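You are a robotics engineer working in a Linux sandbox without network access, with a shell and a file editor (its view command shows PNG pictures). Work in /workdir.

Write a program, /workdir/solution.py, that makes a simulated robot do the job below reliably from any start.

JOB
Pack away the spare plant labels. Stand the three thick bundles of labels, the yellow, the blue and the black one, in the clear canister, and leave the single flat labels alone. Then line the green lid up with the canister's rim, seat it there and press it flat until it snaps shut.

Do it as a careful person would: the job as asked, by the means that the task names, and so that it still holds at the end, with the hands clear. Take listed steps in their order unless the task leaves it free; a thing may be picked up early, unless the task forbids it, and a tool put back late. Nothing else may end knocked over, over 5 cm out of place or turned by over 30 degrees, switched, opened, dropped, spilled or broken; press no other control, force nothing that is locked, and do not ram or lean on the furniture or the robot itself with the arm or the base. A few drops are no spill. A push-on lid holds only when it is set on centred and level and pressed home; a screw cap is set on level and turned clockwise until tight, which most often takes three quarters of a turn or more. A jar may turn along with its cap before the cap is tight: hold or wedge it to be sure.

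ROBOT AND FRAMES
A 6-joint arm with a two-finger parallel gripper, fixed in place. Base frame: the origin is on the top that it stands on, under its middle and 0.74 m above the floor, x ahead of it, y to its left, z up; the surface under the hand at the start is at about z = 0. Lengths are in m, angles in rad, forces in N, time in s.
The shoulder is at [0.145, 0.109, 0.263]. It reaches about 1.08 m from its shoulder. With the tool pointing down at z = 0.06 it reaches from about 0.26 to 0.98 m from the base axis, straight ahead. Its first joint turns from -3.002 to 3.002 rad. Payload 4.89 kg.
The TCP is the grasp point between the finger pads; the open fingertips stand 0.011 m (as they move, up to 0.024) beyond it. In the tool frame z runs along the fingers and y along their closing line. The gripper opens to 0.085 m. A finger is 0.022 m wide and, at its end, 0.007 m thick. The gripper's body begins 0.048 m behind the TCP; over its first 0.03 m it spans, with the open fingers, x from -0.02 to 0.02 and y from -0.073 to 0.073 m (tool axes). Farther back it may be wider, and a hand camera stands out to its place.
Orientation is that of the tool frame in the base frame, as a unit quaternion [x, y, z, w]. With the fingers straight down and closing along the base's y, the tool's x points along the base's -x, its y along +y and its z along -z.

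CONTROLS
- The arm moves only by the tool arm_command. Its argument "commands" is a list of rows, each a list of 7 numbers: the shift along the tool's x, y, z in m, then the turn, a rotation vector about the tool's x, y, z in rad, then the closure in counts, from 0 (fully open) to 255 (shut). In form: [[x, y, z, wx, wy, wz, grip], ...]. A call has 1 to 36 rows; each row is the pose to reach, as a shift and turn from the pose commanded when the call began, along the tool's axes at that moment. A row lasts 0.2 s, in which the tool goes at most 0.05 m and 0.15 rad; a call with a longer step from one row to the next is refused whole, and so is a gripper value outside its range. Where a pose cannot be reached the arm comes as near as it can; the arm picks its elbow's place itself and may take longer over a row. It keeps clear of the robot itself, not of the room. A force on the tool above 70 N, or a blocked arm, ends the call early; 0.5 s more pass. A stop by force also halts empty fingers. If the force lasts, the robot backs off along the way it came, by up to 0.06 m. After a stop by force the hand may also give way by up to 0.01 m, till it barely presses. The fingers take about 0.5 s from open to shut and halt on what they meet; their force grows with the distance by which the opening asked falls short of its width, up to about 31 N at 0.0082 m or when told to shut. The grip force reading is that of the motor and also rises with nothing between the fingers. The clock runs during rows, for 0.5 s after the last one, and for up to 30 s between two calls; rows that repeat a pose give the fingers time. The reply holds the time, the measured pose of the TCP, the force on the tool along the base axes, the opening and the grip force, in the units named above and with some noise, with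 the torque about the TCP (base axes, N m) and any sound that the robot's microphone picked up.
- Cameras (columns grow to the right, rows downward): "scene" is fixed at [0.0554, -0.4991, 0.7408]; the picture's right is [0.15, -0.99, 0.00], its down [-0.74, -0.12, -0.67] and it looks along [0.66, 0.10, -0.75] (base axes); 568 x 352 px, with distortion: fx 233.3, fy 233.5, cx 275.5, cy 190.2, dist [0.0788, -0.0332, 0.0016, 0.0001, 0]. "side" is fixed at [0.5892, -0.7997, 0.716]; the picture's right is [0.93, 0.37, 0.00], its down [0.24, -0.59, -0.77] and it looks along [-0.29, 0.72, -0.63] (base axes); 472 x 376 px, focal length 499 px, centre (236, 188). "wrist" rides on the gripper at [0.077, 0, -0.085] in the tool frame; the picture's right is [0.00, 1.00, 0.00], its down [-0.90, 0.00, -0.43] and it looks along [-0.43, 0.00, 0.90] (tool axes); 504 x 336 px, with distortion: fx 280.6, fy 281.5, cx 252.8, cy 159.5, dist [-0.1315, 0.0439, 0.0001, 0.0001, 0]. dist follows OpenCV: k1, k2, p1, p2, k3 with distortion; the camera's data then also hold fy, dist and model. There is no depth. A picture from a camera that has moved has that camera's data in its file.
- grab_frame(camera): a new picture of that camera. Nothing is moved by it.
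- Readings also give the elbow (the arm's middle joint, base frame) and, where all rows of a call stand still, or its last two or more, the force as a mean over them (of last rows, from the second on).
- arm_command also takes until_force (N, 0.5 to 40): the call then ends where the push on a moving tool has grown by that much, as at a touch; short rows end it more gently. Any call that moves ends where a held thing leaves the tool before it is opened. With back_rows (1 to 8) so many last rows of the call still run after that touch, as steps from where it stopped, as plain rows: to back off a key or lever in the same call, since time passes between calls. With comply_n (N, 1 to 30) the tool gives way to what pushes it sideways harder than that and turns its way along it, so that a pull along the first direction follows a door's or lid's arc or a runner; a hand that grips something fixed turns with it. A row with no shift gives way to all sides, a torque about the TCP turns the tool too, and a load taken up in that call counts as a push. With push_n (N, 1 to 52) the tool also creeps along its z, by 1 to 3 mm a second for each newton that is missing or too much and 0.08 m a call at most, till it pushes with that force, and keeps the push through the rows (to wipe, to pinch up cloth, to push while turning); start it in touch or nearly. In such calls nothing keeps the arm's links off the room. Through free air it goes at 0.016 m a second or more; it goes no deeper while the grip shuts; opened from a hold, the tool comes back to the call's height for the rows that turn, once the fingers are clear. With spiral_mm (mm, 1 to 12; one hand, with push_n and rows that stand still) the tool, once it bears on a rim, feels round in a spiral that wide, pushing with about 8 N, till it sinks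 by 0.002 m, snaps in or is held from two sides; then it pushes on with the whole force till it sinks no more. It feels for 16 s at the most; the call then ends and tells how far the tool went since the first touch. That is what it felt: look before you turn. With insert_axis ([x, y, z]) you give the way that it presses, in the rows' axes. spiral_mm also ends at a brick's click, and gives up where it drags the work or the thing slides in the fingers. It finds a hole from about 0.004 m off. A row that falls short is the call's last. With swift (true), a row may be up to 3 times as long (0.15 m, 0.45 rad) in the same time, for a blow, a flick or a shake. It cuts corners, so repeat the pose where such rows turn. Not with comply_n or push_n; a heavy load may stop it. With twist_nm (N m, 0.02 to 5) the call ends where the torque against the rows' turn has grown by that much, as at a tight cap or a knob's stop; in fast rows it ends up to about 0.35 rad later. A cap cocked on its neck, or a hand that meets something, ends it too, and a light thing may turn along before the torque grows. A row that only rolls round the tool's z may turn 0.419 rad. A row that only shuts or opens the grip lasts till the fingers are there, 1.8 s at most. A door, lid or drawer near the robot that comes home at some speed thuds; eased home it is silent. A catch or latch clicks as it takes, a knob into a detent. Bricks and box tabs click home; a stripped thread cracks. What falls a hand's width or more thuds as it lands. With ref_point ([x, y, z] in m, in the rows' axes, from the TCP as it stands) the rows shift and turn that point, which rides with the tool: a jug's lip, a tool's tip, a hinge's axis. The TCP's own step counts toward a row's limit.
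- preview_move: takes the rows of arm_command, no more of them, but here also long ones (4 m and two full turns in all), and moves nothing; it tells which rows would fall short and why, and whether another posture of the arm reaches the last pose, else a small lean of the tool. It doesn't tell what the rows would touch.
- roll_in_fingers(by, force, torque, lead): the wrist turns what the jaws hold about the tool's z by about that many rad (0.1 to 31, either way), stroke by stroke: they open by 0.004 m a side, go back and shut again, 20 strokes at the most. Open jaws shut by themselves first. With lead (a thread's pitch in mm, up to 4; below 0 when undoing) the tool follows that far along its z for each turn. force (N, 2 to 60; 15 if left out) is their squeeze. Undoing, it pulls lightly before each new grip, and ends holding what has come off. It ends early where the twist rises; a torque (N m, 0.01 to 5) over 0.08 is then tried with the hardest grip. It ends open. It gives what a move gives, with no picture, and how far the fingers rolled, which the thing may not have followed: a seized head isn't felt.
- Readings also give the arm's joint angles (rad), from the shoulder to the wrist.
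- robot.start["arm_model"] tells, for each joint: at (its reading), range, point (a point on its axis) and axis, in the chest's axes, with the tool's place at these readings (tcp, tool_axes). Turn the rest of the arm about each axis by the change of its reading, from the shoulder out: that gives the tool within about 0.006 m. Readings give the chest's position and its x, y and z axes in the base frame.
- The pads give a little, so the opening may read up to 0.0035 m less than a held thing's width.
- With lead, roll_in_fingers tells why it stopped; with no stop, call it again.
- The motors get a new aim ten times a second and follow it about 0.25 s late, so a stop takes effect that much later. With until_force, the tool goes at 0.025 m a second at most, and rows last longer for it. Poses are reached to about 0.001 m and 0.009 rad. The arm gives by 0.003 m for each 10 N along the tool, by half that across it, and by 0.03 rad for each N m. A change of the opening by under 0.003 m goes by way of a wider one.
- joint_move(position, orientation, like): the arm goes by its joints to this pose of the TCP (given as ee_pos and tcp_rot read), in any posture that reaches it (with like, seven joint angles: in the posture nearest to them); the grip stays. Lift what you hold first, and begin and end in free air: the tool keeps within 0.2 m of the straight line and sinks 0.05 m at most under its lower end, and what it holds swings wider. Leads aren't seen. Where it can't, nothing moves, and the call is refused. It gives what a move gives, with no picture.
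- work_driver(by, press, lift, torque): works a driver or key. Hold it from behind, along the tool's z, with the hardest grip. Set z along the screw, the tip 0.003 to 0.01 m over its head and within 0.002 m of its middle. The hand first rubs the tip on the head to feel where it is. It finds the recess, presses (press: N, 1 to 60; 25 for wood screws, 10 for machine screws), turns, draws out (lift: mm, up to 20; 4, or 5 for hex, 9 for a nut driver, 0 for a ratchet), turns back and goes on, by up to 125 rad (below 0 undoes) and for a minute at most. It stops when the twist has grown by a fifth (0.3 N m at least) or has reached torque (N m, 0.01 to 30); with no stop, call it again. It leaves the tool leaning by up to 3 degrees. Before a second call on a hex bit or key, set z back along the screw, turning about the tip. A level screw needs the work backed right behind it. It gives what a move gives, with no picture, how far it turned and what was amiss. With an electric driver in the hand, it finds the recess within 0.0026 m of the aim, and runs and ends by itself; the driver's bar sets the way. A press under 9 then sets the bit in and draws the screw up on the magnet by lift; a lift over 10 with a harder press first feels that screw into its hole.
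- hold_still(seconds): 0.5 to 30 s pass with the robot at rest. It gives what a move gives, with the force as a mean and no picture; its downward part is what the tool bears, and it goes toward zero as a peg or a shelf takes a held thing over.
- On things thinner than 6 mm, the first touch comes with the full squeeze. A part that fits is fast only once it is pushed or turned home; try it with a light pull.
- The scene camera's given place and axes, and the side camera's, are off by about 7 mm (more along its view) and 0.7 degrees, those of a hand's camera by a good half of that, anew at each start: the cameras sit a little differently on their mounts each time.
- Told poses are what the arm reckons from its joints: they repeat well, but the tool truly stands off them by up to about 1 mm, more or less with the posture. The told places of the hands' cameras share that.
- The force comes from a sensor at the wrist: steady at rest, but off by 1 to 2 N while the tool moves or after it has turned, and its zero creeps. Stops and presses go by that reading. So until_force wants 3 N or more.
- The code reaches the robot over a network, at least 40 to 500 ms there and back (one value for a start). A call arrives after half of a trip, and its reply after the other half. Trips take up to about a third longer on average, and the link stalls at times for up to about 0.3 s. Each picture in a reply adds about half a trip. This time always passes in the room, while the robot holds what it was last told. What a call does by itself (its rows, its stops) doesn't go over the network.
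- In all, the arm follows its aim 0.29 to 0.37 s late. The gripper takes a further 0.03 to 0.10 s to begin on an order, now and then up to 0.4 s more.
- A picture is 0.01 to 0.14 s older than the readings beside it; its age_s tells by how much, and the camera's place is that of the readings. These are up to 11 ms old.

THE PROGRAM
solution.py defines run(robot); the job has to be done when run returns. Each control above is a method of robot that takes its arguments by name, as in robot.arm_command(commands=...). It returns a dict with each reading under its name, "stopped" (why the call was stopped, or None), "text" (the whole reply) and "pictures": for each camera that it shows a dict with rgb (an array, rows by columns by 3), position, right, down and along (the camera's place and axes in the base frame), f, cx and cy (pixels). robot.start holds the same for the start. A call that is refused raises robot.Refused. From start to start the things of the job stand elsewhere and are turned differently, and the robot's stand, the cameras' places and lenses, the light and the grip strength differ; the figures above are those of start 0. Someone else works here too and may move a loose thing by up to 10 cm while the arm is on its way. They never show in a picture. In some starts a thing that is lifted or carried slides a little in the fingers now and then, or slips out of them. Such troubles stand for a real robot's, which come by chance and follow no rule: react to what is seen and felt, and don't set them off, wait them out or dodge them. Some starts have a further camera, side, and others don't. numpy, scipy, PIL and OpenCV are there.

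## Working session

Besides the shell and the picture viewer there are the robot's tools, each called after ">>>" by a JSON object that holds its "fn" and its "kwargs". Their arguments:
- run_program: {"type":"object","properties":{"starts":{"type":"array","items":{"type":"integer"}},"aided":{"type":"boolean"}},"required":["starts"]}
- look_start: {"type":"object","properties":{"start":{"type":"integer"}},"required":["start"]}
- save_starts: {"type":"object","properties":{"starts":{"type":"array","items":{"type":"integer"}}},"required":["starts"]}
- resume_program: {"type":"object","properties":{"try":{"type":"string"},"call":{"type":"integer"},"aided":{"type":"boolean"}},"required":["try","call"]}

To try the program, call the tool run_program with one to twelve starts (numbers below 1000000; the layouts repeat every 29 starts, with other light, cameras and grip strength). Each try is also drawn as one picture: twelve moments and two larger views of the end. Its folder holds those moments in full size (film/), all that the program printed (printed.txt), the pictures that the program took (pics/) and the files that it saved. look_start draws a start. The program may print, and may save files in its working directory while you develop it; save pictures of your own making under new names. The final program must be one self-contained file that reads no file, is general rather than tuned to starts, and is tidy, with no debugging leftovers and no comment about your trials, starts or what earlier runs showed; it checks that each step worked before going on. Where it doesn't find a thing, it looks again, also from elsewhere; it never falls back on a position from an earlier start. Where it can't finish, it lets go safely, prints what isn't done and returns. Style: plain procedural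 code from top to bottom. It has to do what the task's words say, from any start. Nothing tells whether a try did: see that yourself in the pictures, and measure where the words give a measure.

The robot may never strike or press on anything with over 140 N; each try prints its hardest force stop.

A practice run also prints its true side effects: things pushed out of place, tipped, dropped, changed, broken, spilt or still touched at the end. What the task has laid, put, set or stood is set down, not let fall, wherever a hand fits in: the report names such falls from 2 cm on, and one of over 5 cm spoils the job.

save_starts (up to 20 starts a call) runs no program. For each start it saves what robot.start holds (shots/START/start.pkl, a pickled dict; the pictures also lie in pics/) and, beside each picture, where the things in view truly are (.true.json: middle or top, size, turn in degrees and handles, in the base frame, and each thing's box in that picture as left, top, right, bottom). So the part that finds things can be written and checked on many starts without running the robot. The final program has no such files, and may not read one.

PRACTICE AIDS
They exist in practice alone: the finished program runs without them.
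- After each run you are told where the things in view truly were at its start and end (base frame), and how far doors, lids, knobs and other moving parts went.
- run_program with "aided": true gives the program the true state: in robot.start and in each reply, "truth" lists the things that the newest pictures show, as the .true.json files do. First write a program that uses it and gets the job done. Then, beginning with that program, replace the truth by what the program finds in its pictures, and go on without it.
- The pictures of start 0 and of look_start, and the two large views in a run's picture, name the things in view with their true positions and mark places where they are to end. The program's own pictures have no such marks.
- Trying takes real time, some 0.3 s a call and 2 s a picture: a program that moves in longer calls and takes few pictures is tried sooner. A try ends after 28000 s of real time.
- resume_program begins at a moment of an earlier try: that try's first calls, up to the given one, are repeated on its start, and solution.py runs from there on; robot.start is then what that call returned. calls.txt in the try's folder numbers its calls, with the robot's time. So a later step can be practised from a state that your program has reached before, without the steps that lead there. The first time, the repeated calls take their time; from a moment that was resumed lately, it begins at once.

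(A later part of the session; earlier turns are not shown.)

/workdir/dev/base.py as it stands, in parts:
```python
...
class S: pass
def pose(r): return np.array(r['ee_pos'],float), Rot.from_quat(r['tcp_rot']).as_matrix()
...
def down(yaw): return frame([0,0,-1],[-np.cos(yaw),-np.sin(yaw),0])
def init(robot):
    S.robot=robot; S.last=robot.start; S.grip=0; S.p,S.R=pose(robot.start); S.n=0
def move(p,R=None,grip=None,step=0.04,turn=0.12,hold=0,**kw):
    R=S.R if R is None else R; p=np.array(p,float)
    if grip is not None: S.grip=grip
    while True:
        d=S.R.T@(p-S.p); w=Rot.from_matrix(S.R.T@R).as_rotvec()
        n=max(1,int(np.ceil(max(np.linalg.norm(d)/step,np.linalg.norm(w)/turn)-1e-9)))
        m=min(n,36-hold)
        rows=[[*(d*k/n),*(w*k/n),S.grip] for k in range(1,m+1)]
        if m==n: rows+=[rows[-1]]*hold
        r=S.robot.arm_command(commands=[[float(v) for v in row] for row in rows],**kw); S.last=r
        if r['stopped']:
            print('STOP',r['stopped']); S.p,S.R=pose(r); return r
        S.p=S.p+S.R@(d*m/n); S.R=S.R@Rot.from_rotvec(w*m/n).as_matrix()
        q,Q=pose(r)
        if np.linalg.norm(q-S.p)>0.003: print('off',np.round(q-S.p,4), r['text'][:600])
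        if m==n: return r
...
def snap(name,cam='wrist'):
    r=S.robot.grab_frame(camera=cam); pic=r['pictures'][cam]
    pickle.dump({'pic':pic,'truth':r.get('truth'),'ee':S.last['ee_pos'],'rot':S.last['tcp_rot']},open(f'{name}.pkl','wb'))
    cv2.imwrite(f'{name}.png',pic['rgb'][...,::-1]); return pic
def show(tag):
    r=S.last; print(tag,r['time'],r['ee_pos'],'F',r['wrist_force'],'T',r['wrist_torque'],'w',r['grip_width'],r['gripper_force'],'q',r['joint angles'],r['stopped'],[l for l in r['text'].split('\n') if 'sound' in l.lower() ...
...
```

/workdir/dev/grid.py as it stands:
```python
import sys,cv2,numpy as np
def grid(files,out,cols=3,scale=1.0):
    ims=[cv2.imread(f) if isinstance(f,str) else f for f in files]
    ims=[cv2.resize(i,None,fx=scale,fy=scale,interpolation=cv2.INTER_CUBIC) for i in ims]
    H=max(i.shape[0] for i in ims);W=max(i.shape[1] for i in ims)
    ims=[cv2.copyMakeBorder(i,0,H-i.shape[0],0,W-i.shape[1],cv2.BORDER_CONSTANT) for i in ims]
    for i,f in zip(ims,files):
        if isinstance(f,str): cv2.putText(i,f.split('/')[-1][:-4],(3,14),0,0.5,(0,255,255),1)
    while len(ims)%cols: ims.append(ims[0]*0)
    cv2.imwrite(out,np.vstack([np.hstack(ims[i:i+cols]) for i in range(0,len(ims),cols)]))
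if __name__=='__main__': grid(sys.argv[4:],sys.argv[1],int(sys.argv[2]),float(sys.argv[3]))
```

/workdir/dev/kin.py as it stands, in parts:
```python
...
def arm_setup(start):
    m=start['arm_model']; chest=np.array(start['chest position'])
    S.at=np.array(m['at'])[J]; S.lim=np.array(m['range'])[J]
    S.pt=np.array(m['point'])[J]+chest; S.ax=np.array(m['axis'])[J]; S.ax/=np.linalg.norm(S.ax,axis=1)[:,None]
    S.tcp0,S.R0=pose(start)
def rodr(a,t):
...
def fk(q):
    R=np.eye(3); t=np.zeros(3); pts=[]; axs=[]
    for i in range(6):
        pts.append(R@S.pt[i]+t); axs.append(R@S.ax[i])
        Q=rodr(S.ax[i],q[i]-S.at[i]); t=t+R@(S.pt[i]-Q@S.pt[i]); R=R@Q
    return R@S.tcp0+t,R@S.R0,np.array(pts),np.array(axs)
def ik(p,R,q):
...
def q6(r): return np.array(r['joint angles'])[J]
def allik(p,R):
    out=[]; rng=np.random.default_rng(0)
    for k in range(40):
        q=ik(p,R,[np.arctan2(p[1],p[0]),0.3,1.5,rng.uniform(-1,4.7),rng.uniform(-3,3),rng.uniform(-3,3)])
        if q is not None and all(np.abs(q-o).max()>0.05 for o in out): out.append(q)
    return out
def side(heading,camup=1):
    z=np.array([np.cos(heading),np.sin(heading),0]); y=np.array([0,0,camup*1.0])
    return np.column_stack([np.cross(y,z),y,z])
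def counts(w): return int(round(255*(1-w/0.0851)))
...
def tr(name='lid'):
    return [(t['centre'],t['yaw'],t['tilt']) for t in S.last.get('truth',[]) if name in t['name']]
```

View /workdir/out/g.png

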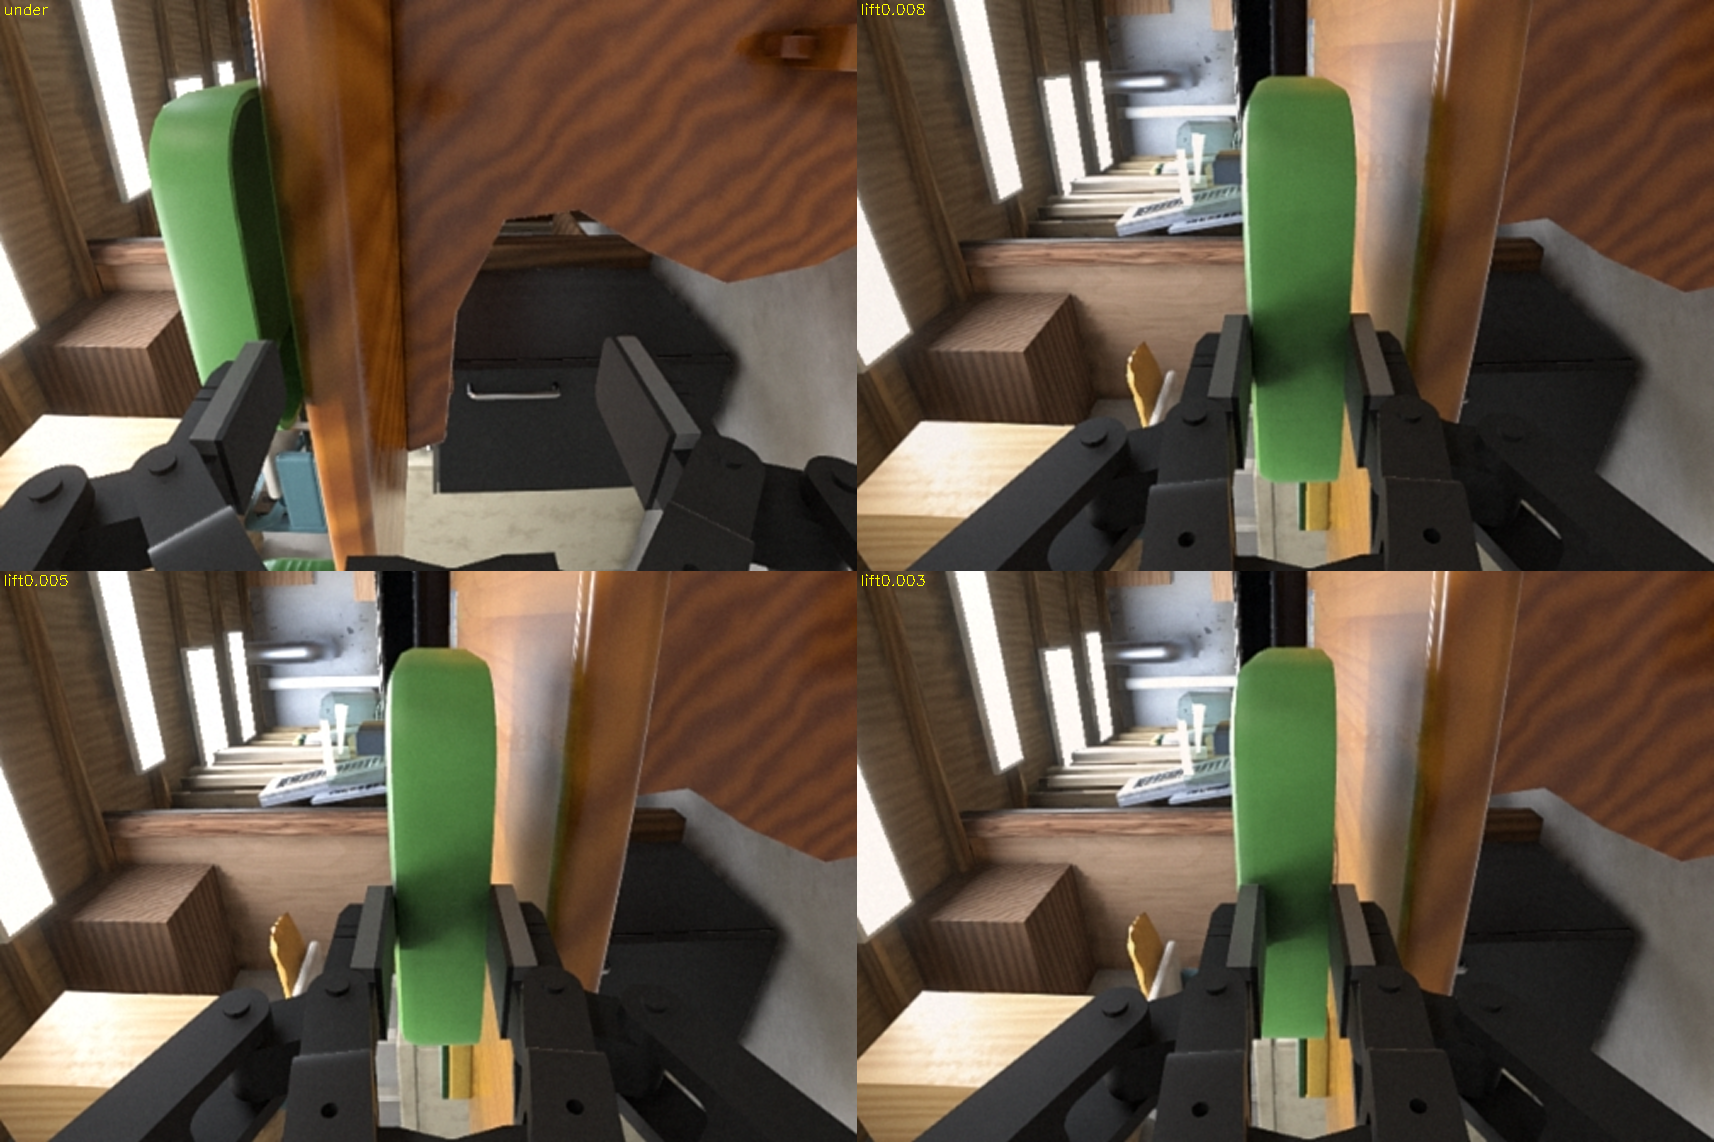

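```bash
cd /workdir; cat >> dev/kin.py <<'E'
def path(poses,grip=None,hold=0,**kw):
    if grip is not None: S.grip=grip
    while poses:
        part,poses=poses[:36],poses[36:]
        rows=[[*(S.R.T@(p-S.p)),*Rot.from_matrix(S.R.T@R).as_rotvec(),S.grip] for p,R in part]
        r=S.robot.arm_command(commands=[[float(v) for v in row] for row in rows],**kw); S.last=r
        if r['stopped']: print('STOP',r['stopped']); S.p,S.R=pose(r); return r
        S.p,S.R=part[-1]
    return r
def jpath(p,R,qg,n=40):
    q0=q6(S.last); qg=ik(np.array(p),R,qg)
    ps=[fk(q0+(qg-q0)*k/n)[:2] for k in range(1,n+1)]
    ps[-1]=(np.array(p),R)
    return path(ps)
E
cat > dev/e7.py <<'E'
def run(robot):
    init(robot); arm_setup(robot.start)
    R=side(-np.pi/2,-1)
    move([0.45,0.36,0.0135],R,grip=counts(0.036))
    d=0.004
    y=0.3105-d+0.0222
    move([0.45,y,0.0135],R,step=0.01); move(S.p,grip=255,hold=3); show(f'g{d}')
    move([0.45,y,0.33],R,step=0.02); snap('a'); print(tr(),S.p)
    h=np.radians(89); R=side(h,-1); u=R[:,2]
    c=np.array([0.529,-0.262,0])
    p=c-u*(0.0605-d+0.0222+0.0005)
    jpath(p+[0,0,0.33],R,[-1.066,1.083,0.943,0.455,1.066,1.571]); show('over')
    move(p+[0,0,0.21],R,step=0.02); snap('b'); snap('bs','side'); print(tr(),tr('label can'),S.p)
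    move(p+[0,0,0.17],R,step=0.002,until_force=3); show('touch'); snap('c'); print(tr(),tr('label can'),S.p)
E
cat dev/base.py dev/kin.py dev/e7.py > solution.py
```

```text
(no output)
```

>>> {"fn": "resume_program", "kwargs": {"try": "runs/007_start1", "call": 49, "aided": true}}

```text
start 1: the program crashed; ended at 97 s after 5 calls; force stops 0; side effects: canister/cap is still touched; picture: runs/009_start1/film.png
truly, at the start (base frame, m): bundle of plant labels middle [0.452, 0.051, 0.069], turned 21.0 degrees; label canister middle [0.529, -0.262, 0.092], turned -1.0 degrees; bundle of plant labels middle [0.301, -0.177, 0.069], turned 88.0 degrees; bundle of plant labels middle [0.385, -0.126, 0.069], turned -156.0 degrees; plant mister trigger middle [0.829, 0.235, 0.18], turned to -0.0 degrees (shut 0.0, open 20.0); plant mister middle [0.8, 0.225, 0.112], turned -160.0 degrees; canister lid middle [0.45, 0.19, 0.014], turned 180.0 degrees
truly, at the end (base frame, m): bundle of plant labels middle [0.529, -0.292, 0.073], turned 89.0 degrees; label canister middle [0.529, -0.262, 0.092], turned -1.0 degrees; bundle of plant labels middle [0.529, -0.263, 0.073], turned 88.0 degrees; bundle of plant labels middle [0.531, -0.234, 0.073], turned -91.0 degrees; canister lid middle [0.449, 0.249, 0.33], turned -180.0 degrees; plant mister trigger middle [0.829, 0.235, 0.18], turned to -0.0 degrees (shut 0.0, open 20.0); plant mister middle [0.8, 0.225, 0.112], turned -160.0 degrees
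truly, parts that move: plant mister trigger turns from 0 (shut) to 20 (open) degrees: -0 at the start, -0 to -0 on the way, -0 at the end
g0.004 92.7 [0.4499, 0.3289, 0.0132] F [5.6, 1.9, -2.1] T [-0.39, 0.1, -0.69] w 0.0269 20.7 q [0.777, 1.258, 0.0, 1.108, 0.796, 2.365, 1.571] None []
[([0.449, 0.249, 0.329], -180.0, 0)] [0.45   0.3287 0.33  ]
Traceback (most recent call last):
  File "solution.py", line 121, in run
    jpath(p+[0,0,0.33],R,[-1.066,1.083,0.943,0.455,1.066,1.571]); show('over')
    ~~~~~^^^^^^^^^^^^^^^^^^^^^^^^^^^^^^^^^^^^^^^^^^^^^^^^^^^^^^^
  File "solution.py", line 107, in jpath
    ps=[fk(q0+(qg-q0)*k/n)[:2] for k in range(1,n+1)]
               ~~^~~
TypeError: unsupported operand type(s) for -: 'NoneType' and 'float'
```

```bash
cd /workdir; python3 - <<'E'
s=open('dev/kin.py').read()
s=s.replace("S.tcp0,S.R0=pose(start)","S.tcp0=np.array(m['tcp'])+chest; S.R0=Rot.from_matrix(np.array(m['tool_axes']).T).as_matrix(); print('model',m['at'],fk(q6(start))[0]-pose(start)[0],Rot.from_matrix(fk(q6(start))[1].T@pose(start)[1]).as_rotvec())")
open('dev/kin.py','w').write(s)
E
cat dev/base.py dev/kin.py dev/e7.py > solution.py
```

```text
(no output)
```

>>> {"fn": "resume_program", "kwargs": {"try": "runs/007_start1", "call": 49, "aided": true}}

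```text
start 1: the program ran to its end; ended at 113 s after 12 calls; force stops 0; side effects: canister/cap is still touched; picture: runs/010_start1/film.png
truly, at the start (base frame, m): bundle of plant labels middle [0.452, 0.051, 0.069], turned 21.0 degrees; label canister middle [0.529, -0.262, 0.092], turned -1.0 degrees; bundle of plant labels middle [0.301, -0.177, 0.069], turned 88.0 degrees; bundle of plant labels middle [0.385, -0.126, 0.069], turned -156.0 degrees; plant mister trigger middle [0.829, 0.235, 0.18], turned to -0.0 degrees (shut 0.0, open 20.0); plant mister middle [0.8, 0.225, 0.112], turned -160.0 degrees; canister lid middle [0.45, 0.19, 0.014], turned 180.0 degrees
truly, at the end (base frame, m): bundle of plant labels middle [0.529, -0.293, 0.073], turned 88.0 degrees; label canister middle [0.53, -0.263, 0.092], turned -1.0 degrees; bundle of plant labels middle [0.529, -0.264, 0.073], turned 88.0 degrees; bundle of plant labels middle [0.531, -0.234, 0.073], turned -91.0 degrees; canister lid middle [0.53, -0.263, 0.18], turned -1.0 degrees; seed packet middle [0.371, -0.388, 0.001], turned -4.0 degrees; soil block middle [0.518, -0.556, 0.026], turned 176.0 degrees; soil block middle [0.578, -0.56, 0.026], turned 175.0 degrees; garden marker middle [0.745, -0.257, 0.009], turned 176.0 degrees; plant label middle [0.47, -0.115, 0.001], turned 178.0 degrees; soil block middle [0.574, -0.608, 0.026], turned 177.0 degrees; marker cap middle [0.749, -0.203, 0.01], turned 176.0 degrees; plant label middle [0.466, -0.082, 0.001], turned -175.0 degrees; soil block middle [0.628, -0.612, 0.026], turned 176.0 degrees; seed packet middle [0.817, -0.394, 0.02], turned -175.0 degrees; seed tray middle [0.463, -0.64, 0.032], turned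 176.0 degrees
truly, parts that move: plant mister trigger turns from 0 (shut) to 20 (open) degrees: -0 at the start, -0 to -0 on the way, -0 at the end
model [0.21555, 0.13003, 0.0, 1.43326, 1.56347, 1.5708, 0.2152] [ 3.69035833e-04  3.32967033e-04 -4.00660872e-05] [ 0.00268503  0.00176906 -0.00151702]
g0.004 92.7 [0.4504, 0.3283, 0.0132] F [5.2, 2.1, -3.0] T [-0.4, 0.1, -0.66] w 0.0269 21.1 q [0.775, 1.258, 0.0, 1.112, 0.799, 2.365, 1.569] None []
[([0.45, 0.249, 0.33], -180.0, 0)] [0.45   0.3287 0.33  ]
over 106.6 [0.5282, -0.3419, 0.3283] F [4.7, 0.5, -6.5] T [0.84, 0.09, 0.83] w 0.0269 20.7 q [-1.079, 0.965, 0.0, 0.801, 0.197, 1.066, 1.567] None []
[([0.53, -0.262, 0.209], -1.0, 0)] [([0.529, -0.262, 0.092], -1.0, 0)] [ 0.52761777 -0.34118794  0.21      ]
STOP stopped in row 17: the force on the tool changed by as much as was asked; the commanded pose now lies on the row's line, as far along as the tool got
touch 113.1 [0.5284, -0.3421, 0.1793] F [-0.7, 0.3, 1.3] T [0.03, -0.01, -0.09] w 0.0269 20.8 q [-1.079, 1.115, 0.0, 0.904, 0.45, 1.066, 1.567] stopped in row 17: the force on the tool changed by as much as was asked; the commanded pose now lies on the row's line, as far along as the tool got []
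[([0.53, -0.263, 0.18], -1.0, 0)] [([0.53, -0.263, 0.092], -1.0, 0)] [ 0.5284 -0.3421  0.1793]
```

```bash
cd /workdir; tail -6 runs/010_start1/calls.txt; cat > dev/e8.py <<'E'
def run(robot):
    init(robot); arm_setup(robot.start); S.grip=255
    R=S.R; p0=S.p.copy(); u=R[:,2]; v=R[:,0]
    c=np.array([0.529,-0.262,0])
    move(S.p+[0,0,0.025],step=0.005); p0=S.p.copy()
    print(tr(),tr('label can'))
    for a,b,w in [(0,0,0),(0.002,0,0),(0.003,0,0),(0.004,0,0),(-0.002,0,0),(-0.003,0,0),(-0.004,0,0),(0,-0.002,0),(0,-0.003,0),(0,-0.004,0),(0,0.001,0),(0,0.002,0),(0,0,2),(0,0,-2),(0,0,4)]:
        Q=Rot.from_rotvec([0,0,np.radians(w)]).as_matrix()
        p=p0+v*a+u*b+u*0.079-Q@u*0.079
        move(p,Q@R); t0=(tr(),tr('label can'))
        move(p-[0,0,0.032],Q@R,step=0.002,until_force=3); print('RES',a,b,w,S.last['ee_pos'][2],t0,tr(),tr('label can'))
        move(p,Q@R,step=0.005)
E
cat dev/base.py dev/kin.py dev/e8.py > solution.py
```

```text
56 106.6 s arm_command
57 108.6 s arm_command
58 108.8 s grab_frame
59 109.0 s grab_frame
60 113.1 s arm_command
61 113.2 s grab_frame
```

>>> {"fn": "resume_program", "kwargs": {"try": "runs/010_start1", "call": 60, "aided": true}}

```text
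start 1: the program ran to its end; ended at 177 s after 46 calls; force stops 0; side effects: none; picture: runs/011_start1/film.png
truly, at the start (base frame, m): bundle of plant labels middle [0.452, 0.051, 0.069], turned 21.0 degrees; label canister middle [0.529, -0.262, 0.092], turned -1.0 degrees; bundle of plant labels middle [0.301, -0.177, 0.069], turned 88.0 degrees; bundle of plant labels middle [0.385, -0.126, 0.069], turned -156.0 degrees; plant mister trigger middle [0.829, 0.235, 0.18], turned to -0.0 degrees (shut 0.0, open 20.0); plant mister middle [0.8, 0.225, 0.112], turned -160.0 degrees; canister lid middle [0.45, 0.19, 0.014], turned 180.0 degrees
truly, at the end (base frame, m): bundle of plant labels middle [0.529, -0.293, 0.073], turned 88.0 degrees; label canister middle [0.53, -0.262, 0.092], turned -1.0 degrees; bundle of plant labels middle [0.529, -0.263, 0.073], turned 88.0 degrees; bundle of plant labels middle [0.531, -0.234, 0.073], turned -91.0 degrees; canister lid middle [0.529, -0.262, 0.18], turned -1.0 degrees; seed packet middle [0.371, -0.388, 0.001], turned -4.0 degrees; soil block middle [0.518, -0.556, 0.026], turned 176.0 degrees; soil block middle [0.578, -0.56, 0.026], turned 175.0 degrees; garden marker middle [0.745, -0.257, 0.009], turned 176.0 degrees; plant label middle [0.47, -0.115, 0.001], turned 178.0 degrees; soil block middle [0.574, -0.608, 0.026], turned 177.0 degrees; marker cap middle [0.749, -0.203, 0.01], turned 176.0 degrees; soil block middle [0.628, -0.612, 0.026], turned 176.0 degrees; plant label middle [0.466, -0.082, 0.001], turned -175.0 degrees; seed packet middle [0.817, -0.394, 0.02], turned -175.0 degrees; seed tray middle [0.463, -0.64, 0.032], turned 176.0 degrees
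truly, parts that move: plant mister trigger turns from 0 (shut) to 20 (open) degrees: -0 at the start, -0 to -0 on the way, -0 at the end
ce on the tool changed by as much as was asked; the commanded pose now lies on the row's line, as far along as the tool got
RES 0 -0.002 0 0.1873 ([([0.529, -0.264, 0.204], -1.0, 0)], [([0.53, -0.262, 0.092], -1.0, 0)]) [([0.529, -0.264, 0.192], -1.0, 5)] [([0.53, -0.262, 0.092], -1.0, 0)]
STOP stopped in row 12: the force on the tool changed by as much as was asked; the commanded pose now lies on the row's line, as far along as the tool got
RES 0 -0.003 0 0.1869 ([([0.53, -0.265, 0.209], -1.0, 5)], [([0.53, -0.262, 0.092], -1.0, 0)]) [([0.53, -0.264, 0.193], -1.0, 5)] [([0.53, -0.262, 0.092], -1.0, 0)]
STOP stopped in row 12: the force on the tool changed by as much as was asked; the commanded pose now lies on the row's line, as far along as the tool got
RES 0 -0.004 0 0.1855 ([([0.528, -0.265, 0.21], 0.0, 5)], [([0.53, -0.262, 0.092], -1.0, 0)]) [([0.529, -0.261, 0.182], -1.0, 3)] [([0.53, -0.262, 0.092], -1.0, 0)]
STOP stopped in row 5: the force on the tool changed by as much as was asked; the commanded pose now lies on the row's line, as far along as the tool got
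RES 0 0.001 0 0.1989 ([([0.53, -0.262, 0.18], -1.0, 0)], [([0.53, -0.262, 0.092], -1.0, 0)]) [([0.53, -0.262, 0.18], -1.0, 0)] [([0.53, -0.262, 0.092], -1.0, 0)]
STOP stopped in row 5: the force on the tool changed by as much as was asked; the commanded pose now lies on the row's line, as far along as the tool got
RES 0 0.002 0 0.1992 ([([0.53, -0.262, 0.18], -1.0, 0)], [([0.53, -0.262, 0.092], -1.0, 0)]) [([0.53, -0.262, 0.18], -1.0, 0)] [([0.53, -0.262, 0.092], -1.0, 0)]
STOP stopped in row 5: the force on the tool changed by as much as was asked; the commanded pose now lies on the row's line, as far along as the tool got
RES 0 0 2 0.199 ([([0.53, -0.262, 0.18], -1.0, 0)], [([0.53, -0.262, 0.092], -1.0, 0)]) [([0.53, -0.262, 0.18], -1.0, 0)] [([0.53, -0.262, 0.092], -1.0, 0)]
STOP stopped in row 5: the force on the tool changed by as much as was asked; the commanded pose now lies on the row's line, as far along as the tool got
RES 0 0 -2 0.1991 ([([0.53, -0.262, 0.18], -1.0, 0)], [([0.53, -0.262, 0.092], -1.0, 0)]) [([0.529, -0.262, 0.18], -1.0, 0)] [([0.53, -0.262, 0.092], -1.0, 0)]
STOP stopped in row 5: the force on the tool changed by as much as was asked; the commanded pose now lies on the row's line, as far along as the tool got
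RES 0 0 4 0.1992 ([([0.53, -0.262, 0.18], -1.0, 0)], [([0.53, -0.262, 0.092], -1.0, 0)]) [([0.53, -0.262, 0.18], -1.0, 1)] [([0.53, -0.262, 0.092], -1.0, 0)]
```

```bash
cd /workdir; grep RES $(ls -d runs/* | tail -1)/printed.txt
```

```text
RES 0 0 0 0.2029 ([([0.53, -0.262, 0.204], -1.0, 0)], [([0.53, -0.263, 0.092], -1.0, 0)]) [([0.53, -0.262, 0.204], -1.0, 0)] [([0.53, -0.263, 0.092], -1.0, 0)]
RES 0.002 0 0 0.1969 ([([0.532, -0.263, 0.205], -1.0, 0)], [([0.53, -0.263, 0.092], -1.0, 0)]) [([0.532, -0.263, 0.198], -1.0, 1)] [([0.53, -0.263, 0.092], -1.0, 0)]
RES 0.003 0 0 0.2035 ([([0.532, -0.262, 0.205], -1.0, 0)], [([0.53, -0.263, 0.092], -1.0, 0)]) [([0.532, -0.262, 0.204], -1.0, 0)] [([0.53, -0.263, 0.092], -1.0, 0)]
RES 0.004 0 0 0.1967 ([([0.533, -0.263, 0.205], -1.0, 0)], [([0.53, -0.262, 0.092], -1.0, 0)]) [([0.533, -0.263, 0.197], -1.0, 1)] [([0.53, -0.262, 0.092], -1.0, 0)]
RES -0.002 0 0 0.2023 ([([0.528, -0.263, 0.205], -1.0, 0)], [([0.53, -0.262, 0.092], -1.0, 0)]) [([0.528, -0.263, 0.203], -1.0, 0)] [([0.53, -0.262, 0.092], -1.0, 0)]
RES -0.003 0 0 0.2021 ([([0.527, -0.262, 0.204], -1.0, 0)], [([0.53, -0.262, 0.092], -1.0, 0)]) [([0.527, -0.263, 0.202], -1.0, 0)] [([0.53, -0.262, 0.092], -1.0, 0)]
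RES -0.004 0 0 0.2029 ([([0.526, -0.262, 0.206], -1.0, 1)], [([0.53, -0.262, 0.092], -1.0, 0)]) [([0.526, -0.262, 0.204], -1.0, 1)] [([0.53, -0.262, 0.092], -1.0, 0)]
RES 0 -0.002 0 0.1873 ([([0.529, -0.264, 0.204], -1.0, 0)], [([0.53, -0.262, 0.092], -1.0, 0)]) [([0.529, -0.264, 0.192], -1.0, 5)] [([0.53, -0.262, 0.092], -1.0, 0)]
RES 0 -0.003 0 0.1869 ([([0.53, -0.265, 0.209], -1.0, 5)], [([0.53, -0.262, 0.092], -1.0, 0)]) [([0.53, -0.264, 0.193], -1.0, 5)] [([0.53, -0.262, 0.092], -1.0, 0)]
RES 0 -0.004 0 0.1855 ([([0.528, -0.265, 0.21], 0.0, 5)], [([0.53, -0.262, 0.092], -1.0, 0)]) [([0.529, -0.261, 0.182], -1.0, 3)] [([0.53, -0.262, 0.092], -1.0, 0)]
RES 0 0.001 0 0.1989 ([([0.53, -0.262, 0.18], -1.0, 0)], [([0.53, -0.262, 0.092], -1.0, 0)]) [([0.53, -0.262, 0.18], -1.0, 0)] [([0.53, -0.262, 0.092], -1.0, 0)]
RES 0 0.002 0 0.1992 ([([0.53, -0.262, 0.18], -1.0, 0)], [([0.53, -0.262, 0.092], -1.0, 0)]) [([0.53, -0.262, 0.18], -1.0, 0)] [([0.53, -0.262, 0.092], -1.0, 0)]
RES 0 0 2 0.199 ([([0.53, -0.262, 0.18], -1.0, 0)], [([0.53, -0.262, 0.092], -1.0, 0)]) [([0.53, -0.262, 0.18], -1.0, 0)] [([0.53, -0.262, 0.092], -1.0, 0)]
RES 0 0 -2 0.1991 ([([0.53, -0.262, 0.18], -1.0, 0)], [([0.53, -0.262, 0.092], -1.0, 0)]) [([0.529, -0.262, 0.18], -1.0, 0)] [([0.53, -0.262, 0.092], -1.0, 0)]
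RES 0 0 4 0.1992 ([([0.53, -0.262, 0.18], -1.0, 0)], [([0.53, -0.262, 0.092], -1.0, 0)]) [([0.53, -0.262, 0.18], -1.0, 1)] [([0.53, -0.262, 0.092], -1.0, 0)]
```

```bash
cd /workdir; cat > dev/e9.py <<'E'
def run(robot):
    init(robot); arm_setup(robot.start); S.grip=255
    R=S.R; p0=S.p.copy(); u=R[:,2]; v=R[:,0]
    move(S.p,grip=counts(0.036),hold=2); print(tr())
    move(S.p-u*0.03); snap('rel'); print(tr())
    move(S.p+[0,0,0.13],grip=255)
    q=q6(S.last)
    for y in (-90,0,90): print(y,allik(np.array([0.53,-0.262,0.3]),down(np.radians(y))))
    jpath([0.53,-0.262,0.33],down(np.radians(0)),[-0.8,0.2,1.7,1.9,1.57,-0.8]); show('top'); snap('top')
    move([0.53,-0.262,0.225],step=0.02); show('near')
    for z in np.arange(0.219,0.200,-0.0015):
        r=move([0.53,-0.262,z],hold=2); print(round(z,4),r['ee_pos'],r['wrist_force'],tr(),r['text'].split('chest axes')[1][60:])
        if r['wrist_force'][2]>52: break
    move([0.53,-0.262,0.3]); snap('end');snap('ends','side'); print(tr())
E
cat dev/base.py dev/kin.py dev/e9.py > solution.py
```

```text
(no output)
```

>>> {"fn": "resume_program", "kwargs": {"try": "runs/010_start1", "call": 60, "aided": true}}

```text
start 1: the program ran to its end; ended at 150 s after 24 calls; force stops 0; side effects: none; picture: runs/012_start1/film.png
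truly, at the start (base frame, m): bundle of plant labels middle [0.452, 0.051, 0.069], turned 21.0 degrees; label canister middle [0.529, -0.262, 0.092], turned -1.0 degrees; bundle of plant labels middle [0.301, -0.177, 0.069], turned 88.0 degrees; bundle of plant labels middle [0.385, -0.126, 0.069], turned -156.0 degrees; plant mister trigger middle [0.829, 0.235, 0.18], turned to -0.0 degrees (shut 0.0, open 20.0); plant mister middle [0.8, 0.225, 0.112], turned -160.0 degrees; canister lid middle [0.45, 0.19, 0.014], turned 180.0 degrees
truly, at the end (base frame, m): bundle of plant labels middle [0.53, -0.294, 0.073], turned 88.0 degrees; label canister middle [0.53, -0.263, 0.092], turned -1.0 degrees; bundle of plant labels middle [0.53, -0.264, 0.073], turned 88.0 degrees; bundle of plant labels middle [0.532, -0.235, 0.073], turned -91.0 degrees; canister lid middle [0.53, -0.263, 0.179], turned -1.0 degrees; plant label middle [0.47, -0.115, 0.001], turned 178.0 degrees; plant label middle [0.466, -0.082, 0.001], turned -175.0 degrees; garden marker middle [0.745, -0.257, 0.009], turned 176.0 degrees; seed packet middle [0.371, -0.388, 0.001], turned -4.0 degrees; marker cap middle [0.749, -0.203, 0.01], turned 176.0 degrees; plant label middle [0.462, -0.049, 0.001], turned 178.0 degrees; wooden dibber middle [0.66, -0.067, 0.007], turned -96.0 degrees; plant label middle [0.458, -0.016, 0.001], turned -177.0 degrees; soil block middle [0.518, -0.556, 0.026], turned 176.0 degrees; soil block middle [0.578, -0.56, 0.026], turned 175.0 degrees; soil block middle [0.631, -0.564, 0.026], turned 177.0 degrees
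truly, parts that move: plant mister trigger turns from 0 (shut) to 20 (open) degrees: -0 at the start, -0 to -0 on the way, -0 at the end
] , 1.0]]
off [ 0.0012 -0.0005  0.0101] time: 144.1
ee_pos: [0.5312, -0.2625, 0.2156]
tcp_rot: [0.003, 1.0, 0.002, 0.002]
wrist_force: [-1.7, 4.4, 27.6]
mean force: [-1.73, 4.49, 27.48]
wrist_torque: [-0.19, -0.02, -0.15]
grip_width: 0.0
gripper_force: 10.7
joint angles: [-0.763, 0.23, 0.0, 1.934, 2.164, 1.566, -0.757]
elbow: [0.1348, -0.062, 0.6771]
joints allow a turn about the tool's z of: [3.665, -2.269]
chest position: [-0.0002, 0.0002, 0.263]
chest axes: [[1.0, 0.0, 0.0004], [0.0, 1.0, -0.0002], [-0.0004, 0.0002, 1.0]]
0.2055 [0.5312, -0.2625, 0.2156] [-1.7, 4.4, 27.6] [([0.53, -0.263, 0.178], -1.0, 0)] , 1.0]]
off [ 0.0013 -0.0004  0.0116] time: 145.5
ee_pos: [0.5313, -0.2624, 0.2156]
tcp_rot: [0.003, 1.0, 0.0, 0.002]
wrist_force: [-2.8, 2.8, 29.7]
mean force: [-2.87, 2.75, 29.93]
wrist_torque: [-0.28, 0.01, -0.15]
grip_width: 0.0
gripper_force: 11.5
joint angles: [-0.761, 0.23, 0.0, 1.934, 2.166, 1.569, -0.756]
elbow: [0.1348, -0.062, 0.6771]
joints allow a turn about the tool's z of: [3.665, -2.269]
chest position: [-0.0002, 0.0002, 0.263]
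chest axes: [[1.0, 0.0, 0.0005], [0.0, 1.0, -0.0002], [-0.0005, 0.0002, 1.0]]
0.204 [0.5313, -0.2624, 0.2156] [-2.8, 2.8, 29.7] [([0.53, -0.263, 0.178], -1.0, 0)] , 1.0]]
off [ 0.0014 -0.0006  0.0131] time: 146.9
ee_pos: [0.5314, -0.2626, 0.2156]
tcp_rot: [0.003, 1.0, 0.001, 0.002]
wrist_force: [-3.3, 5.7, 34.3]
mean force: [-3.2, 5.76, 34.51]
wrist_torque: [-0.25, -0.02, -0.15]
grip_width: 0.0
gripper_force: 11.2
joint angles: [-0.761, 0.232, 0.0, 1.934, 2.166, 1.567, -0.757]
elbow: [0.1348, -0.062, 0.6771]
joints allow a turn about the tool's z of: [3.665, -2.269]
chest position: [-0.0002, 0.0003, 0.263]
chest axes: [[1.0, 0.0, 0.0006], [0.0, 1.0, -0.0003], [-0.0006, 0.0003, 1.0]]
0.2025 [0.5314, -0.2626, 0.2156] [-3.3, 5.7, 34.3] [([0.53, -0.263, 0.178], -1.0, 0)] , 1.0]]
off [ 0.0016 -0.0006  0.0145] time: 148.4
ee_pos: [0.5316, -0.2626, 0.2155]
tcp_rot: [0.003, 1.0, 0.0, 0.002]
wrist_force: [-4.5, 3.9, 36.6]
mean force: [-4.64, 4.06, 36.63]
wrist_torque: [-0.25, -0.01, -0.15]
grip_width: 0.0
gripper_force: 11.5
joint angles: [-0.761, 0.232, 0.0, 1.934, 2.168, 1.569, -0.756]
elbow: [0.1359, -0.0619, 0.6771]
joints allow a turn about the tool's z of: [3.665, -2.269]
chest position: [-0.0002, 0.0003, 0.263]
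chest axes: [[1.0, 0.0, 0.0006], [0.0, 1.0, -0.0003], [-0.0006, 0.0003, 1.0]]
0.201 [0.5316, -0.2626, 0.2155] [-4.5, 3.9, 36.6] [([0.53, -0.263, 0.178], -1.0, 0)] , 1.0]]
[([0.53, -0.263, 0.179], -1.0, 0)]
```

```bash
cd /workdir; cat $(ls -d runs/* | tail -1)/printed.txt | cut -c1-250
```

```text
model [0.21555, 0.13003, 0.0, 1.43326, 1.56347, 1.5708, 0.2152] [-2.00058635e-06 -6.90235231e-04  4.80102165e-04] [ 0.00161665 -0.00173178  0.00193694]
[([0.53, -0.263, 0.18], -1.0, 0)]
[([0.53, -0.263, 0.18], -1.0, 0)]
-90 [array([-0.76033729,  0.13235189,  1.80995592,  1.94227083,  1.57085502,
        0.81050927])]
0 [array([-0.76025884,  0.13233424,  1.8099738 ,  1.94227138,  1.57085493,
       -0.76020886])]
90 [array([-0.76029543,  0.13223143,  1.81009239,  1.94228712,  1.57085484,
       -2.3310418 ])]
top 127.5 [0.5311, -0.2621, 0.3299] F [-0.8, 1.6, 3.1] T [-0.19, -0.19, -0.16] w 0.0 16.4 q [-0.761, 0.112, 0.0, 1.752, 1.861, 1.566, -0.757] None []
near 129.7 [0.5308, -0.2625, 0.2253] F [-2.0, 1.8, 4.0] T [-0.23, -0.33, -0.14] w 0.0 15.8 q [-0.763, 0.218, 0.0, 1.92, 2.133, 1.566, -0.757] None []
0.219 [0.5309, -0.2626, 0.2193] [-0.6, 1.9, 3.0] [([0.53, -0.263, 0.18], -1.0, 0)] 
0.2175 [0.5309, -0.2625, 0.2172] [-0.5, 1.8, 3.7] [([0.53, -0.263, 0.18], -1.0, 0)] 
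0.216 [0.531, -0.2626, 0.2169] [-0.8, 1.8, 6.0] [([0.53, -0.263, 0.18], -1.0, 0)] 
0.2145 [0.531, -0.2626, 0.2169] [-1.3, 2.2, 8.8] [([0.53, -0.263, 0.18], -1.0, 0)] 
off [ 0.0012 -0.0007  0.0037] time: 136.9
ee_pos: [0.5312, -0.2627, 0.2167]
tcp_rot: [0.003, 1.0, 0.002, 0.001]
wrist_force: [-1.8, 3.5, 13.0]
mean force: [-2.13, 3.29, 12.97]
wrist_torque: [-0.3, -0.07, -0.16]
grip_width: 0.0
gripper_force: 11.2
joint angles: [-0.763, 0.23, 0.0, 1.93, 2.157, 1.566, -0.757]
elbow: [0.1349, -0.062, 0.677]
joints allow a turn about the tool's z of: [3.665, -2.269]
chest position: [-0.0001, 0.0002, 0.263]
chest axes: [[1.0, 0.0, 0.0002], [0.0, 1.0, -0.0001], [-0.0002, 0.0001, 1.0]]
0.213 [0.5312, -0.2627, 0.2167] [-1.8, 3.5, 13.0] [([0.53, -0.263, 0.18], -1.0, 0)] , 1.0]]
off [ 0.0011 -0.0003  0.0052] time: 138.3
ee_pos: [0.5311, -0.2623, 0.2167]
tcp_rot: [0.003, 1.0, 0.001, 0.002]
wrist_force: [-1.3, 0.9, 15.4]
mean force: [-1.22, 0.71, 15.44]
wrist_torque: [-0.28, -0.17, -0.15]
grip_width: 0.0
gripper_force: 10.9
joint angles: [-0.761, 0.229, 0.0, 1.932, 2.162, 1.567, -0.756]
elbow: [0.135, -0.061, 0.6772]
joints allow a turn about the tool's z of: [3.665, -2.269]
chest position: [-0.0001, 0.0002, 0.263]
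chest axes: [[1.0, 0.0, 0.0002], [0.0, 1.0, -0.0001], [-0.0002, 0.0001, 1.0]]
0.2115 [0.5311, -0.2623, 0.2167] [-1.3, 0.9, 15.4] [([0.53, -0.263, 0.179], -1.0, 0)] , 1.0]]
off [ 0.0012 -0.0005  0.0067] time: 139.8
ee_pos: [0.5312, -0.2625, 0.2167]
tcp_rot: [0.003, 1.0, 0.002, 0.001]
wrist_force: [-2.2, 3.4, 18.1]
mean force: [-2.31, 3.4, 17.78]
wrist_torque: [-0.24, -0.05, -0.15]
grip_width: 0.0
gripper_force: 11.0
joint angles: [-0.761, 0.23, 0.0, 1.93, 2.159, 1.566, -0.756]
elbow: [0.1351, -0.062, 0.677]
joints allow a turn about the tool's z of: [3.665, -2.269]
chest position: [-0.0002, 0.0002, 0.263]
chest axes: [[1.0, 0.0, 0.0003], [0.0, 1.0, -0.0001], [-0.0003, 0.0001, 1.0]]
0.21 [0.5312, -0.2625, 0.2167] [-2.2, 3.4, 18.1] [([0.53, -0.263, 0.179], -1.0, 0)] , 1.0]]
off [ 0.0011 -0.0003  0.0072] time: 141.2
ee_pos: [0.5311, -0.2623, 0.2157]
tcp_rot: [0.003, 1.0, 0.003, 0.001]
wrist_force: [-2.8, 4.2, 21.1]
mean force: [-2.87, 4.06, 20.77]
wrist_torque: [-0.21, -0.02, -0.14]
grip_width: 0.0
gripper_force: 10.6
joint angles: [-0.761, 0.232, 0.0, 1.932, 2.161, 1.566, -0.757]
elbow: [0.1351, -0.062, 0.677]
joints allow a turn about the tool's z of: [3.665, -2.269]
chest position: [-0.0002, 0.0002, 0.263]
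chest axes: [[1.0, 0.0, 0.0003], [0.0, 1.0, -0.0002], [-0.0003, 0.0002, 1.0]]
heard: snap
0.2085 [0.5311, -0.2623, 0.2157] [-2.8, 4.2, 21.1] [([0.53, -0.263, 0.178], -1.0, 0)] , 1.0]]
heard: snap
off [ 0.0013 -0.0004  0.0086] time: 142.6
ee_pos: [0.5313, -0.2624, 0.2156]
tcp_rot: [0.003, 1.0, 0.003, 0.001]
wrist_force: [-3.5, 4.8, 23.4]
mean force: [-3.57, 4.62, 23.27]
wrist_torque: [-0.23, -0.04, -0.13]
grip_width: 0.0
gripper_force: 11.0
joint angles: [-0.761, 0.232, 0.0, 1.932, 2.161, 1.567, -0.757]
elbow: [0.136, -0.062, 0.677]
joints allow a turn about the tool's z of: [3.665, -2.269]
chest position: [-0.0002, 0.0002, 0.263]
chest axes: [[1.0, 0.0, 0.0004], [0.0, 1.0, -0.0002], [-0.0004, 0.0002, 1.0]]
0.207 [0.5313, -0.2624, 0.2156] [-3.5, 4.8, 23.4] [([0.53, -0.263, 0.178], -1.0, 0)] , 1.0]]
off [ 0.0012 -0.0005  0.0101] time: 144.1
ee_pos: [0.5312, -0.2625, 0.2156]
tcp_rot: [0.003, 1.0, 0.002, 0.002]
wrist_force: [-1.7, 4.4, 27.6]
mean force: [-1.73, 4.49, 27.48]
wrist_torque: [-0.19, -0.02, -0.15]
grip_width: 0.0
gripper_force: 10.7
joint angles: [-0.763, 0.23, 0.0, 1.934, 2.164, 1.566, -0.757]
elbow: [0.1348, -0.062, 0.6771]
joints allow a turn about the tool's z of: [3.665, -2.269]
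chest position: [-0.0002, 0.0002, 0.263]
chest axes: [[1.0, 0.0, 0.0004], [0.0, 1.0, -0.0002], [-0.0004, 0.0002, 1.0]]
0.2055 [0.5312, -0.2625, 0.2156] [-1.7, 4.4, 27.6] [([0.53, -0.263, 0.178], -1.0, 0)] , 1.0]]
off [ 0.0013 -0.0004  0.0116] time: 145.5
ee_pos: [0.5313, -0.2624, 0.2156]
tcp_rot: [0.003, 1.0, 0.0, 0.002]
wrist_force: [-2.8, 2.8, 29.7]
mean force: [-2.87, 2.75, 29.93]
wrist_torque: [-0.28, 0.01, -0.15]
grip_width: 0.0
gripper_force: 11.5
joint angles: [-0.761, 0.23, 0.0, 1.934, 2.166, 1.569, -0.756]
elbow: [0.1348, -0.062, 0.6771]
joints allow a turn about the tool's z of: [3.665, -2.269]
chest position: [-0.0002, 0.0002, 0.263]
chest axes: [[1.0, 0.0, 0.0005], [0.0, 1.0, -0.0002], [-0.0005, 0.0002, 1.0]]
0.204 [0.5313, -0.2624, 0.2156] [-2.8, 2.8, 29.7] [([0.53, -0.263, 0.178], -1.0, 0)] , 1.0]]
off [ 0.0014 -0.0006  0.0131] time: 146.9
ee_pos: [0.5314, -0.2626, 0.2156]
tcp_rot: [0.003, 1.0, 0.001, 0.002]
wrist_force: [-3.3, 5.7, 34.3]
mean force: [-3.2, 5.76, 34.51]
wrist_torque: [-0.25, -0.02, -0.15]
grip_width: 0.0
gripper_force: 11.2
joint angles: [-0.761, 0.232, 0.0, 1.934, 2.166, 1.567, -0.757]
elbow: [0.1348, -0.062, 0.6771]
joints allow a turn about the tool's z of: [3.665, -2.269]
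chest position: [-0.0002, 0.0003, 0.263]
chest axes: [[1.0, 0.0, 0.0006], [0.0, 1.0, -0.0003], [-0.0006, 0.0003, 1.0]]
0.2025 [0.5314, -0.2626, 0.2156] [-3.3, 5.7, 34.3] [([0.53, -0.263, 0.178], -1.0, 0)] , 1.0]]
off [ 0.0016 -0.0006  0.0145] time: 148.4
ee_pos: [0.5316, -0.2626, 0.2155]
tcp_rot: [0.003, 1.0, 0.0, 0.002]
wrist_force: [-4.5, 3.9, 36.6]
mean force: [-4.64, 4.06, 36.63]
wrist_torque: [-0.25, -0.01, -0.15]
grip_width: 0.0
gripper_force: 11.5
joint angles: [-0.761, 0.232, 0.0, 1.934, 2.168, 1.569, -0.756]
elbow: [0.1359, -0.0619, 0.6771]
joints allow a turn about the tool's z of: [3.665, -2.269]
chest position: [-0.0002, 0.0003, 0.263]
chest axes: [[1.0, 0.0, 0.0006], [0.0, 1.0, -0.0003], [-0.0006, 0.0003, 1.0]]
0.201 [0.5316, -0.2626, 0.2155] [-4.5, 3.9, 36.6] [([0.53, -0.263, 0.178], -1.0, 0)] , 1.0]]
[([0.53, -0.263, 0.179], -1.0, 0)]
```

```bash
cd /workdir; sed -i "s/if np.linalg.norm(q-S.p)>0.003: print('off',np.round(q-S.p,4), r\['text'\]\[:600\])/if np.linalg.norm(q-S.p)>0.003: print('off',np.round(q-S.p,4))/; s/print('STOP',r\['stopped'\])/print('STOP',r['stopped'][:50])/" dev/base.py dev/kin.py; sed -i "s/; print('model',.*$//" dev/kin.py
cat > dev/hook.py <<'E'
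d=0.012
def hookpose(c,h,th,gap,e,lat=0):
    u=np.array([np.cos(h),np.sin(h),0]); v=np.array([-u[1],u[0],0]); up=np.array([0,0,1.])
    a=u*np.cos(th)-up*np.sin(th); w=u*np.sin(th)+up*np.cos(th)
    B=np.array([c[0],c[1],0.184-e])+u*(0.056+gap)+v*lat
    p=B-a*(0.0575+0.0605-d+0.0222)+w*0.0135
    return p,np.column_stack([np.cross(-w,a),-w,a])
def seq(keys,step=0.004):
    out=[]
    for k0,k1 in zip(keys,keys[1:]):
        n=int(np.ceil(np.linalg.norm(hookpose(*k1)[0]-hookpose(*k0)[0])/step))+1
        for i in range(1,n+1):
            out.append(hookpose(*[np.array(a)+(np.array(b)-np.array(a))*i/n for a,b in zip(k0,k1)]))
    return out
E
cat > dev/e10.py <<'E'
def run(robot):
    init(robot); arm_setup(robot.start)
    R=side(-np.pi/2,-1)
    move([0.45,0.36,0.0135],R,grip=counts(0.036))
    y=0.3105-d+0.0222
    move([0.45,y,0.0135],R,step=0.01); move(S.p,grip=255,hold=3)
    move([0.45,y,0.33],R,step=0.02)
    c=[0.529,-0.262]; h=np.radians(89)
    p,R=hookpose(c,h,np.radians(25),0.015,-0.07)
    jpath(p,R,[-1.066,1.083,0.943,0.455,1.066,1.571]); show('over'); snap('a')
    p,R=hookpose(c,h,np.radians(25),0.015,-0.02); move(p,R,step=0.02); snap('b')
    for lat,yaw in [(0,0),(0.002,0),(-0.002,0),(0.004,0),(-0.004,0),(0,3),(0,-3)]:
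        H=h+np.radians(yaw)
        keys=[(c,H,np.radians(25),0.015,-0.02,lat),(c,H,np.radians(25),0.015,0.008,lat),(c,H,np.radians(25),0.001,0.011,lat),(c,H,np.radians(14),0.0005,0.013,lat)]
        move(*hookpose(*keys[0])); t0=tr()
        path(seq(keys[:3])); t1=tr(),tr('label can'); path(seq(keys[2:]))
        print(lat,yaw,t0,t1,'|',tr(),tr('label can'))
        if lat==0 and yaw==0: snap('c'); snap('cs','side')
        path(seq(keys[::-1],0.008))
E
cat dev/base.py dev/kin.py dev/hook.py dev/e10.py > solution.py
```

```text
(no output)
```

>>> {"fn": "resume_program", "kwargs": {"try": "runs/007_start1", "call": 49, "aided": true}}

```text
start 1: the program ran to its end; ended at 182 s after 39 calls; force stops 0; side effects: canister/cap is still touched; picture: runs/013_start1/film.png
truly, at the start (base frame, m): bundle of plant labels middle [0.452, 0.051, 0.069], turned 21.0 degrees; label canister middle [0.529, -0.262, 0.092], turned -1.0 degrees; bundle of plant labels middle [0.301, -0.177, 0.069], turned 88.0 degrees; bundle of plant labels middle [0.385, -0.126, 0.069], turned -156.0 degrees; plant mister trigger middle [0.829, 0.235, 0.18], turned to -0.0 degrees (shut 0.0, open 20.0); plant mister middle [0.8, 0.225, 0.112], turned -160.0 degrees; canister lid middle [0.45, 0.19, 0.014], turned 180.0 degrees
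truly, at the end (base frame, m): bundle of plant labels middle [0.529, -0.294, 0.073], turned 87.0 degrees; label canister middle [0.53, -0.264, 0.092], turned -3.0 degrees; bundle of plant labels middle [0.529, -0.265, 0.073], turned 87.0 degrees; bundle of plant labels middle [0.532, -0.235, 0.073], turned -93.0 degrees; canister lid middle [0.531, -0.234, 0.242], turned -3.0 degrees; seed packet middle [0.371, -0.388, 0.001], turned -4.0 degrees; plant label middle [0.47, -0.115, 0.001], turned 178.0 degrees; garden marker middle [0.745, -0.257, 0.009], turned 176.0 degrees; soil block middle [0.518, -0.556, 0.026], turned 176.0 degrees; plant label middle [0.466, -0.082, 0.001], turned -175.0 degrees; marker cap middle [0.749, -0.203, 0.01], turned 176.0 degrees; soil block middle [0.578, -0.56, 0.026], turned 175.0 degrees; soil block middle [0.631, -0.564, 0.026], turned 177.0 degrees; plant label middle [0.462, -0.049, 0.001], turned 178.0 degrees; wooden dibber middle [0.66, -0.067, 0.007], turned -96.0 degrees; soil block middle [0.514, -0.604, 0.026], turned 176.0 degrees
truly, parts that move: plant mister trigger turns from 0 (shut) to 20 (open) degrees: -0 at the start, -0 to -0 on the way, -0 at the end
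over 106.4 [0.5289, -0.3025, 0.3183] F [4.4, 0.9, -6.2] T [0.66, 0.39, 0.72] w 0.0269 21.2 q [-1.035, 0.651, 0.0, 1.159, 0.74, 1.075, 1.822] None []
0 0 [([0.53, -0.236, 0.239], -1.0, 24)] ([([0.53, -0.251, 0.208], -1.0, 24)], [([0.529, -0.262, 0.092], -1.0, 0)]) | [([0.53, -0.257, 0.197], -1.0, 13)] [([0.529, -0.262, 0.092], -1.0, 0)]
0.002 0 [([0.528, -0.237, 0.239], -1.0, 24)] ([([0.528, -0.249, 0.211], -1.0, 22)], [([0.529, -0.264, 0.092], -2.0, 0)]) | [([0.528, -0.255, 0.202], 0.0, 9)] [([0.529, -0.264, 0.092], -2.0, 0)]
-0.002 0 [([0.532, -0.235, 0.241], 0.0, 21)] ([([0.532, -0.249, 0.21], 0.0, 21)], [([0.529, -0.264, 0.092], -2.0, 0)]) | [([0.531, -0.256, 0.199], 0.0, 10)] [([0.53, -0.264, 0.092], -2.0, 0)]
0.004 0 [([0.526, -0.235, 0.241], 0.0, 21)] ([([0.526, -0.248, 0.211], 0.0, 21)], [([0.53, -0.264, 0.092], -3.0, 0)]) | [([0.526, -0.255, 0.202], 0.0, 9)] [([0.53, -0.264, 0.092], -3.0, 0)]
-0.004 0 [([0.534, -0.234, 0.242], 0.0, 20)] ([([0.534, -0.249, 0.211], 0.0, 21)], [([0.53, -0.264, 0.092], -3.0, 0)]) | [([0.534, -0.255, 0.202], 0.0, 8)] [([0.53, -0.264, 0.092], -3.0, 0)]
0 3 [([0.528, -0.235, 0.242], 3.0, 20)] ([([0.529, -0.248, 0.211], 3.0, 20)], [([0.53, -0.264, 0.092], -3.0, 0)]) | [([0.529, -0.255, 0.203], 3.0, 8)] [([0.53, -0.264, 0.092], -3.0, 0)]
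0 -3 [([0.531, -0.235, 0.242], -3.0, 20)] ([([0.53, -0.248, 0.211], -3.0, 20)], [([0.53, -0.264, 0.092], -3.0, 0)]) | [([0.53, -0.255, 0.2], -3.0, 9)] [([0.53, -0.264, 0.092], -3.0, 0)]
```

```bash
cd /workdir; R=$(ls -d runs/* | tail -1); head -12 $R/calls.txt | tail -0; sed -n '50,66p' $R/calls.txt | tr '\n' ';'; python3 dev/grid.py out/g.png 2 1.4 $R/{a,b,c,cs}.png
```

```text
50 89.2 s arm_command;51 90.8 s arm_command;52 92.7 s arm_command;53 96.7 s arm_command;54 104.7 s arm_command;55 106.4 s arm_command;56 106.5 s grab_frame;57 108.0 s arm_command;58 108.2 s grab_frame;59 109.3 s arm_command;60 112.9 s arm_command;61 115.3 s arm_command;62 115.5 s grab_frame;63 115.7 s grab_frame;64 119.2 s arm_command;65 120.2 s arm_command;66 123.9 s arm_command;
```

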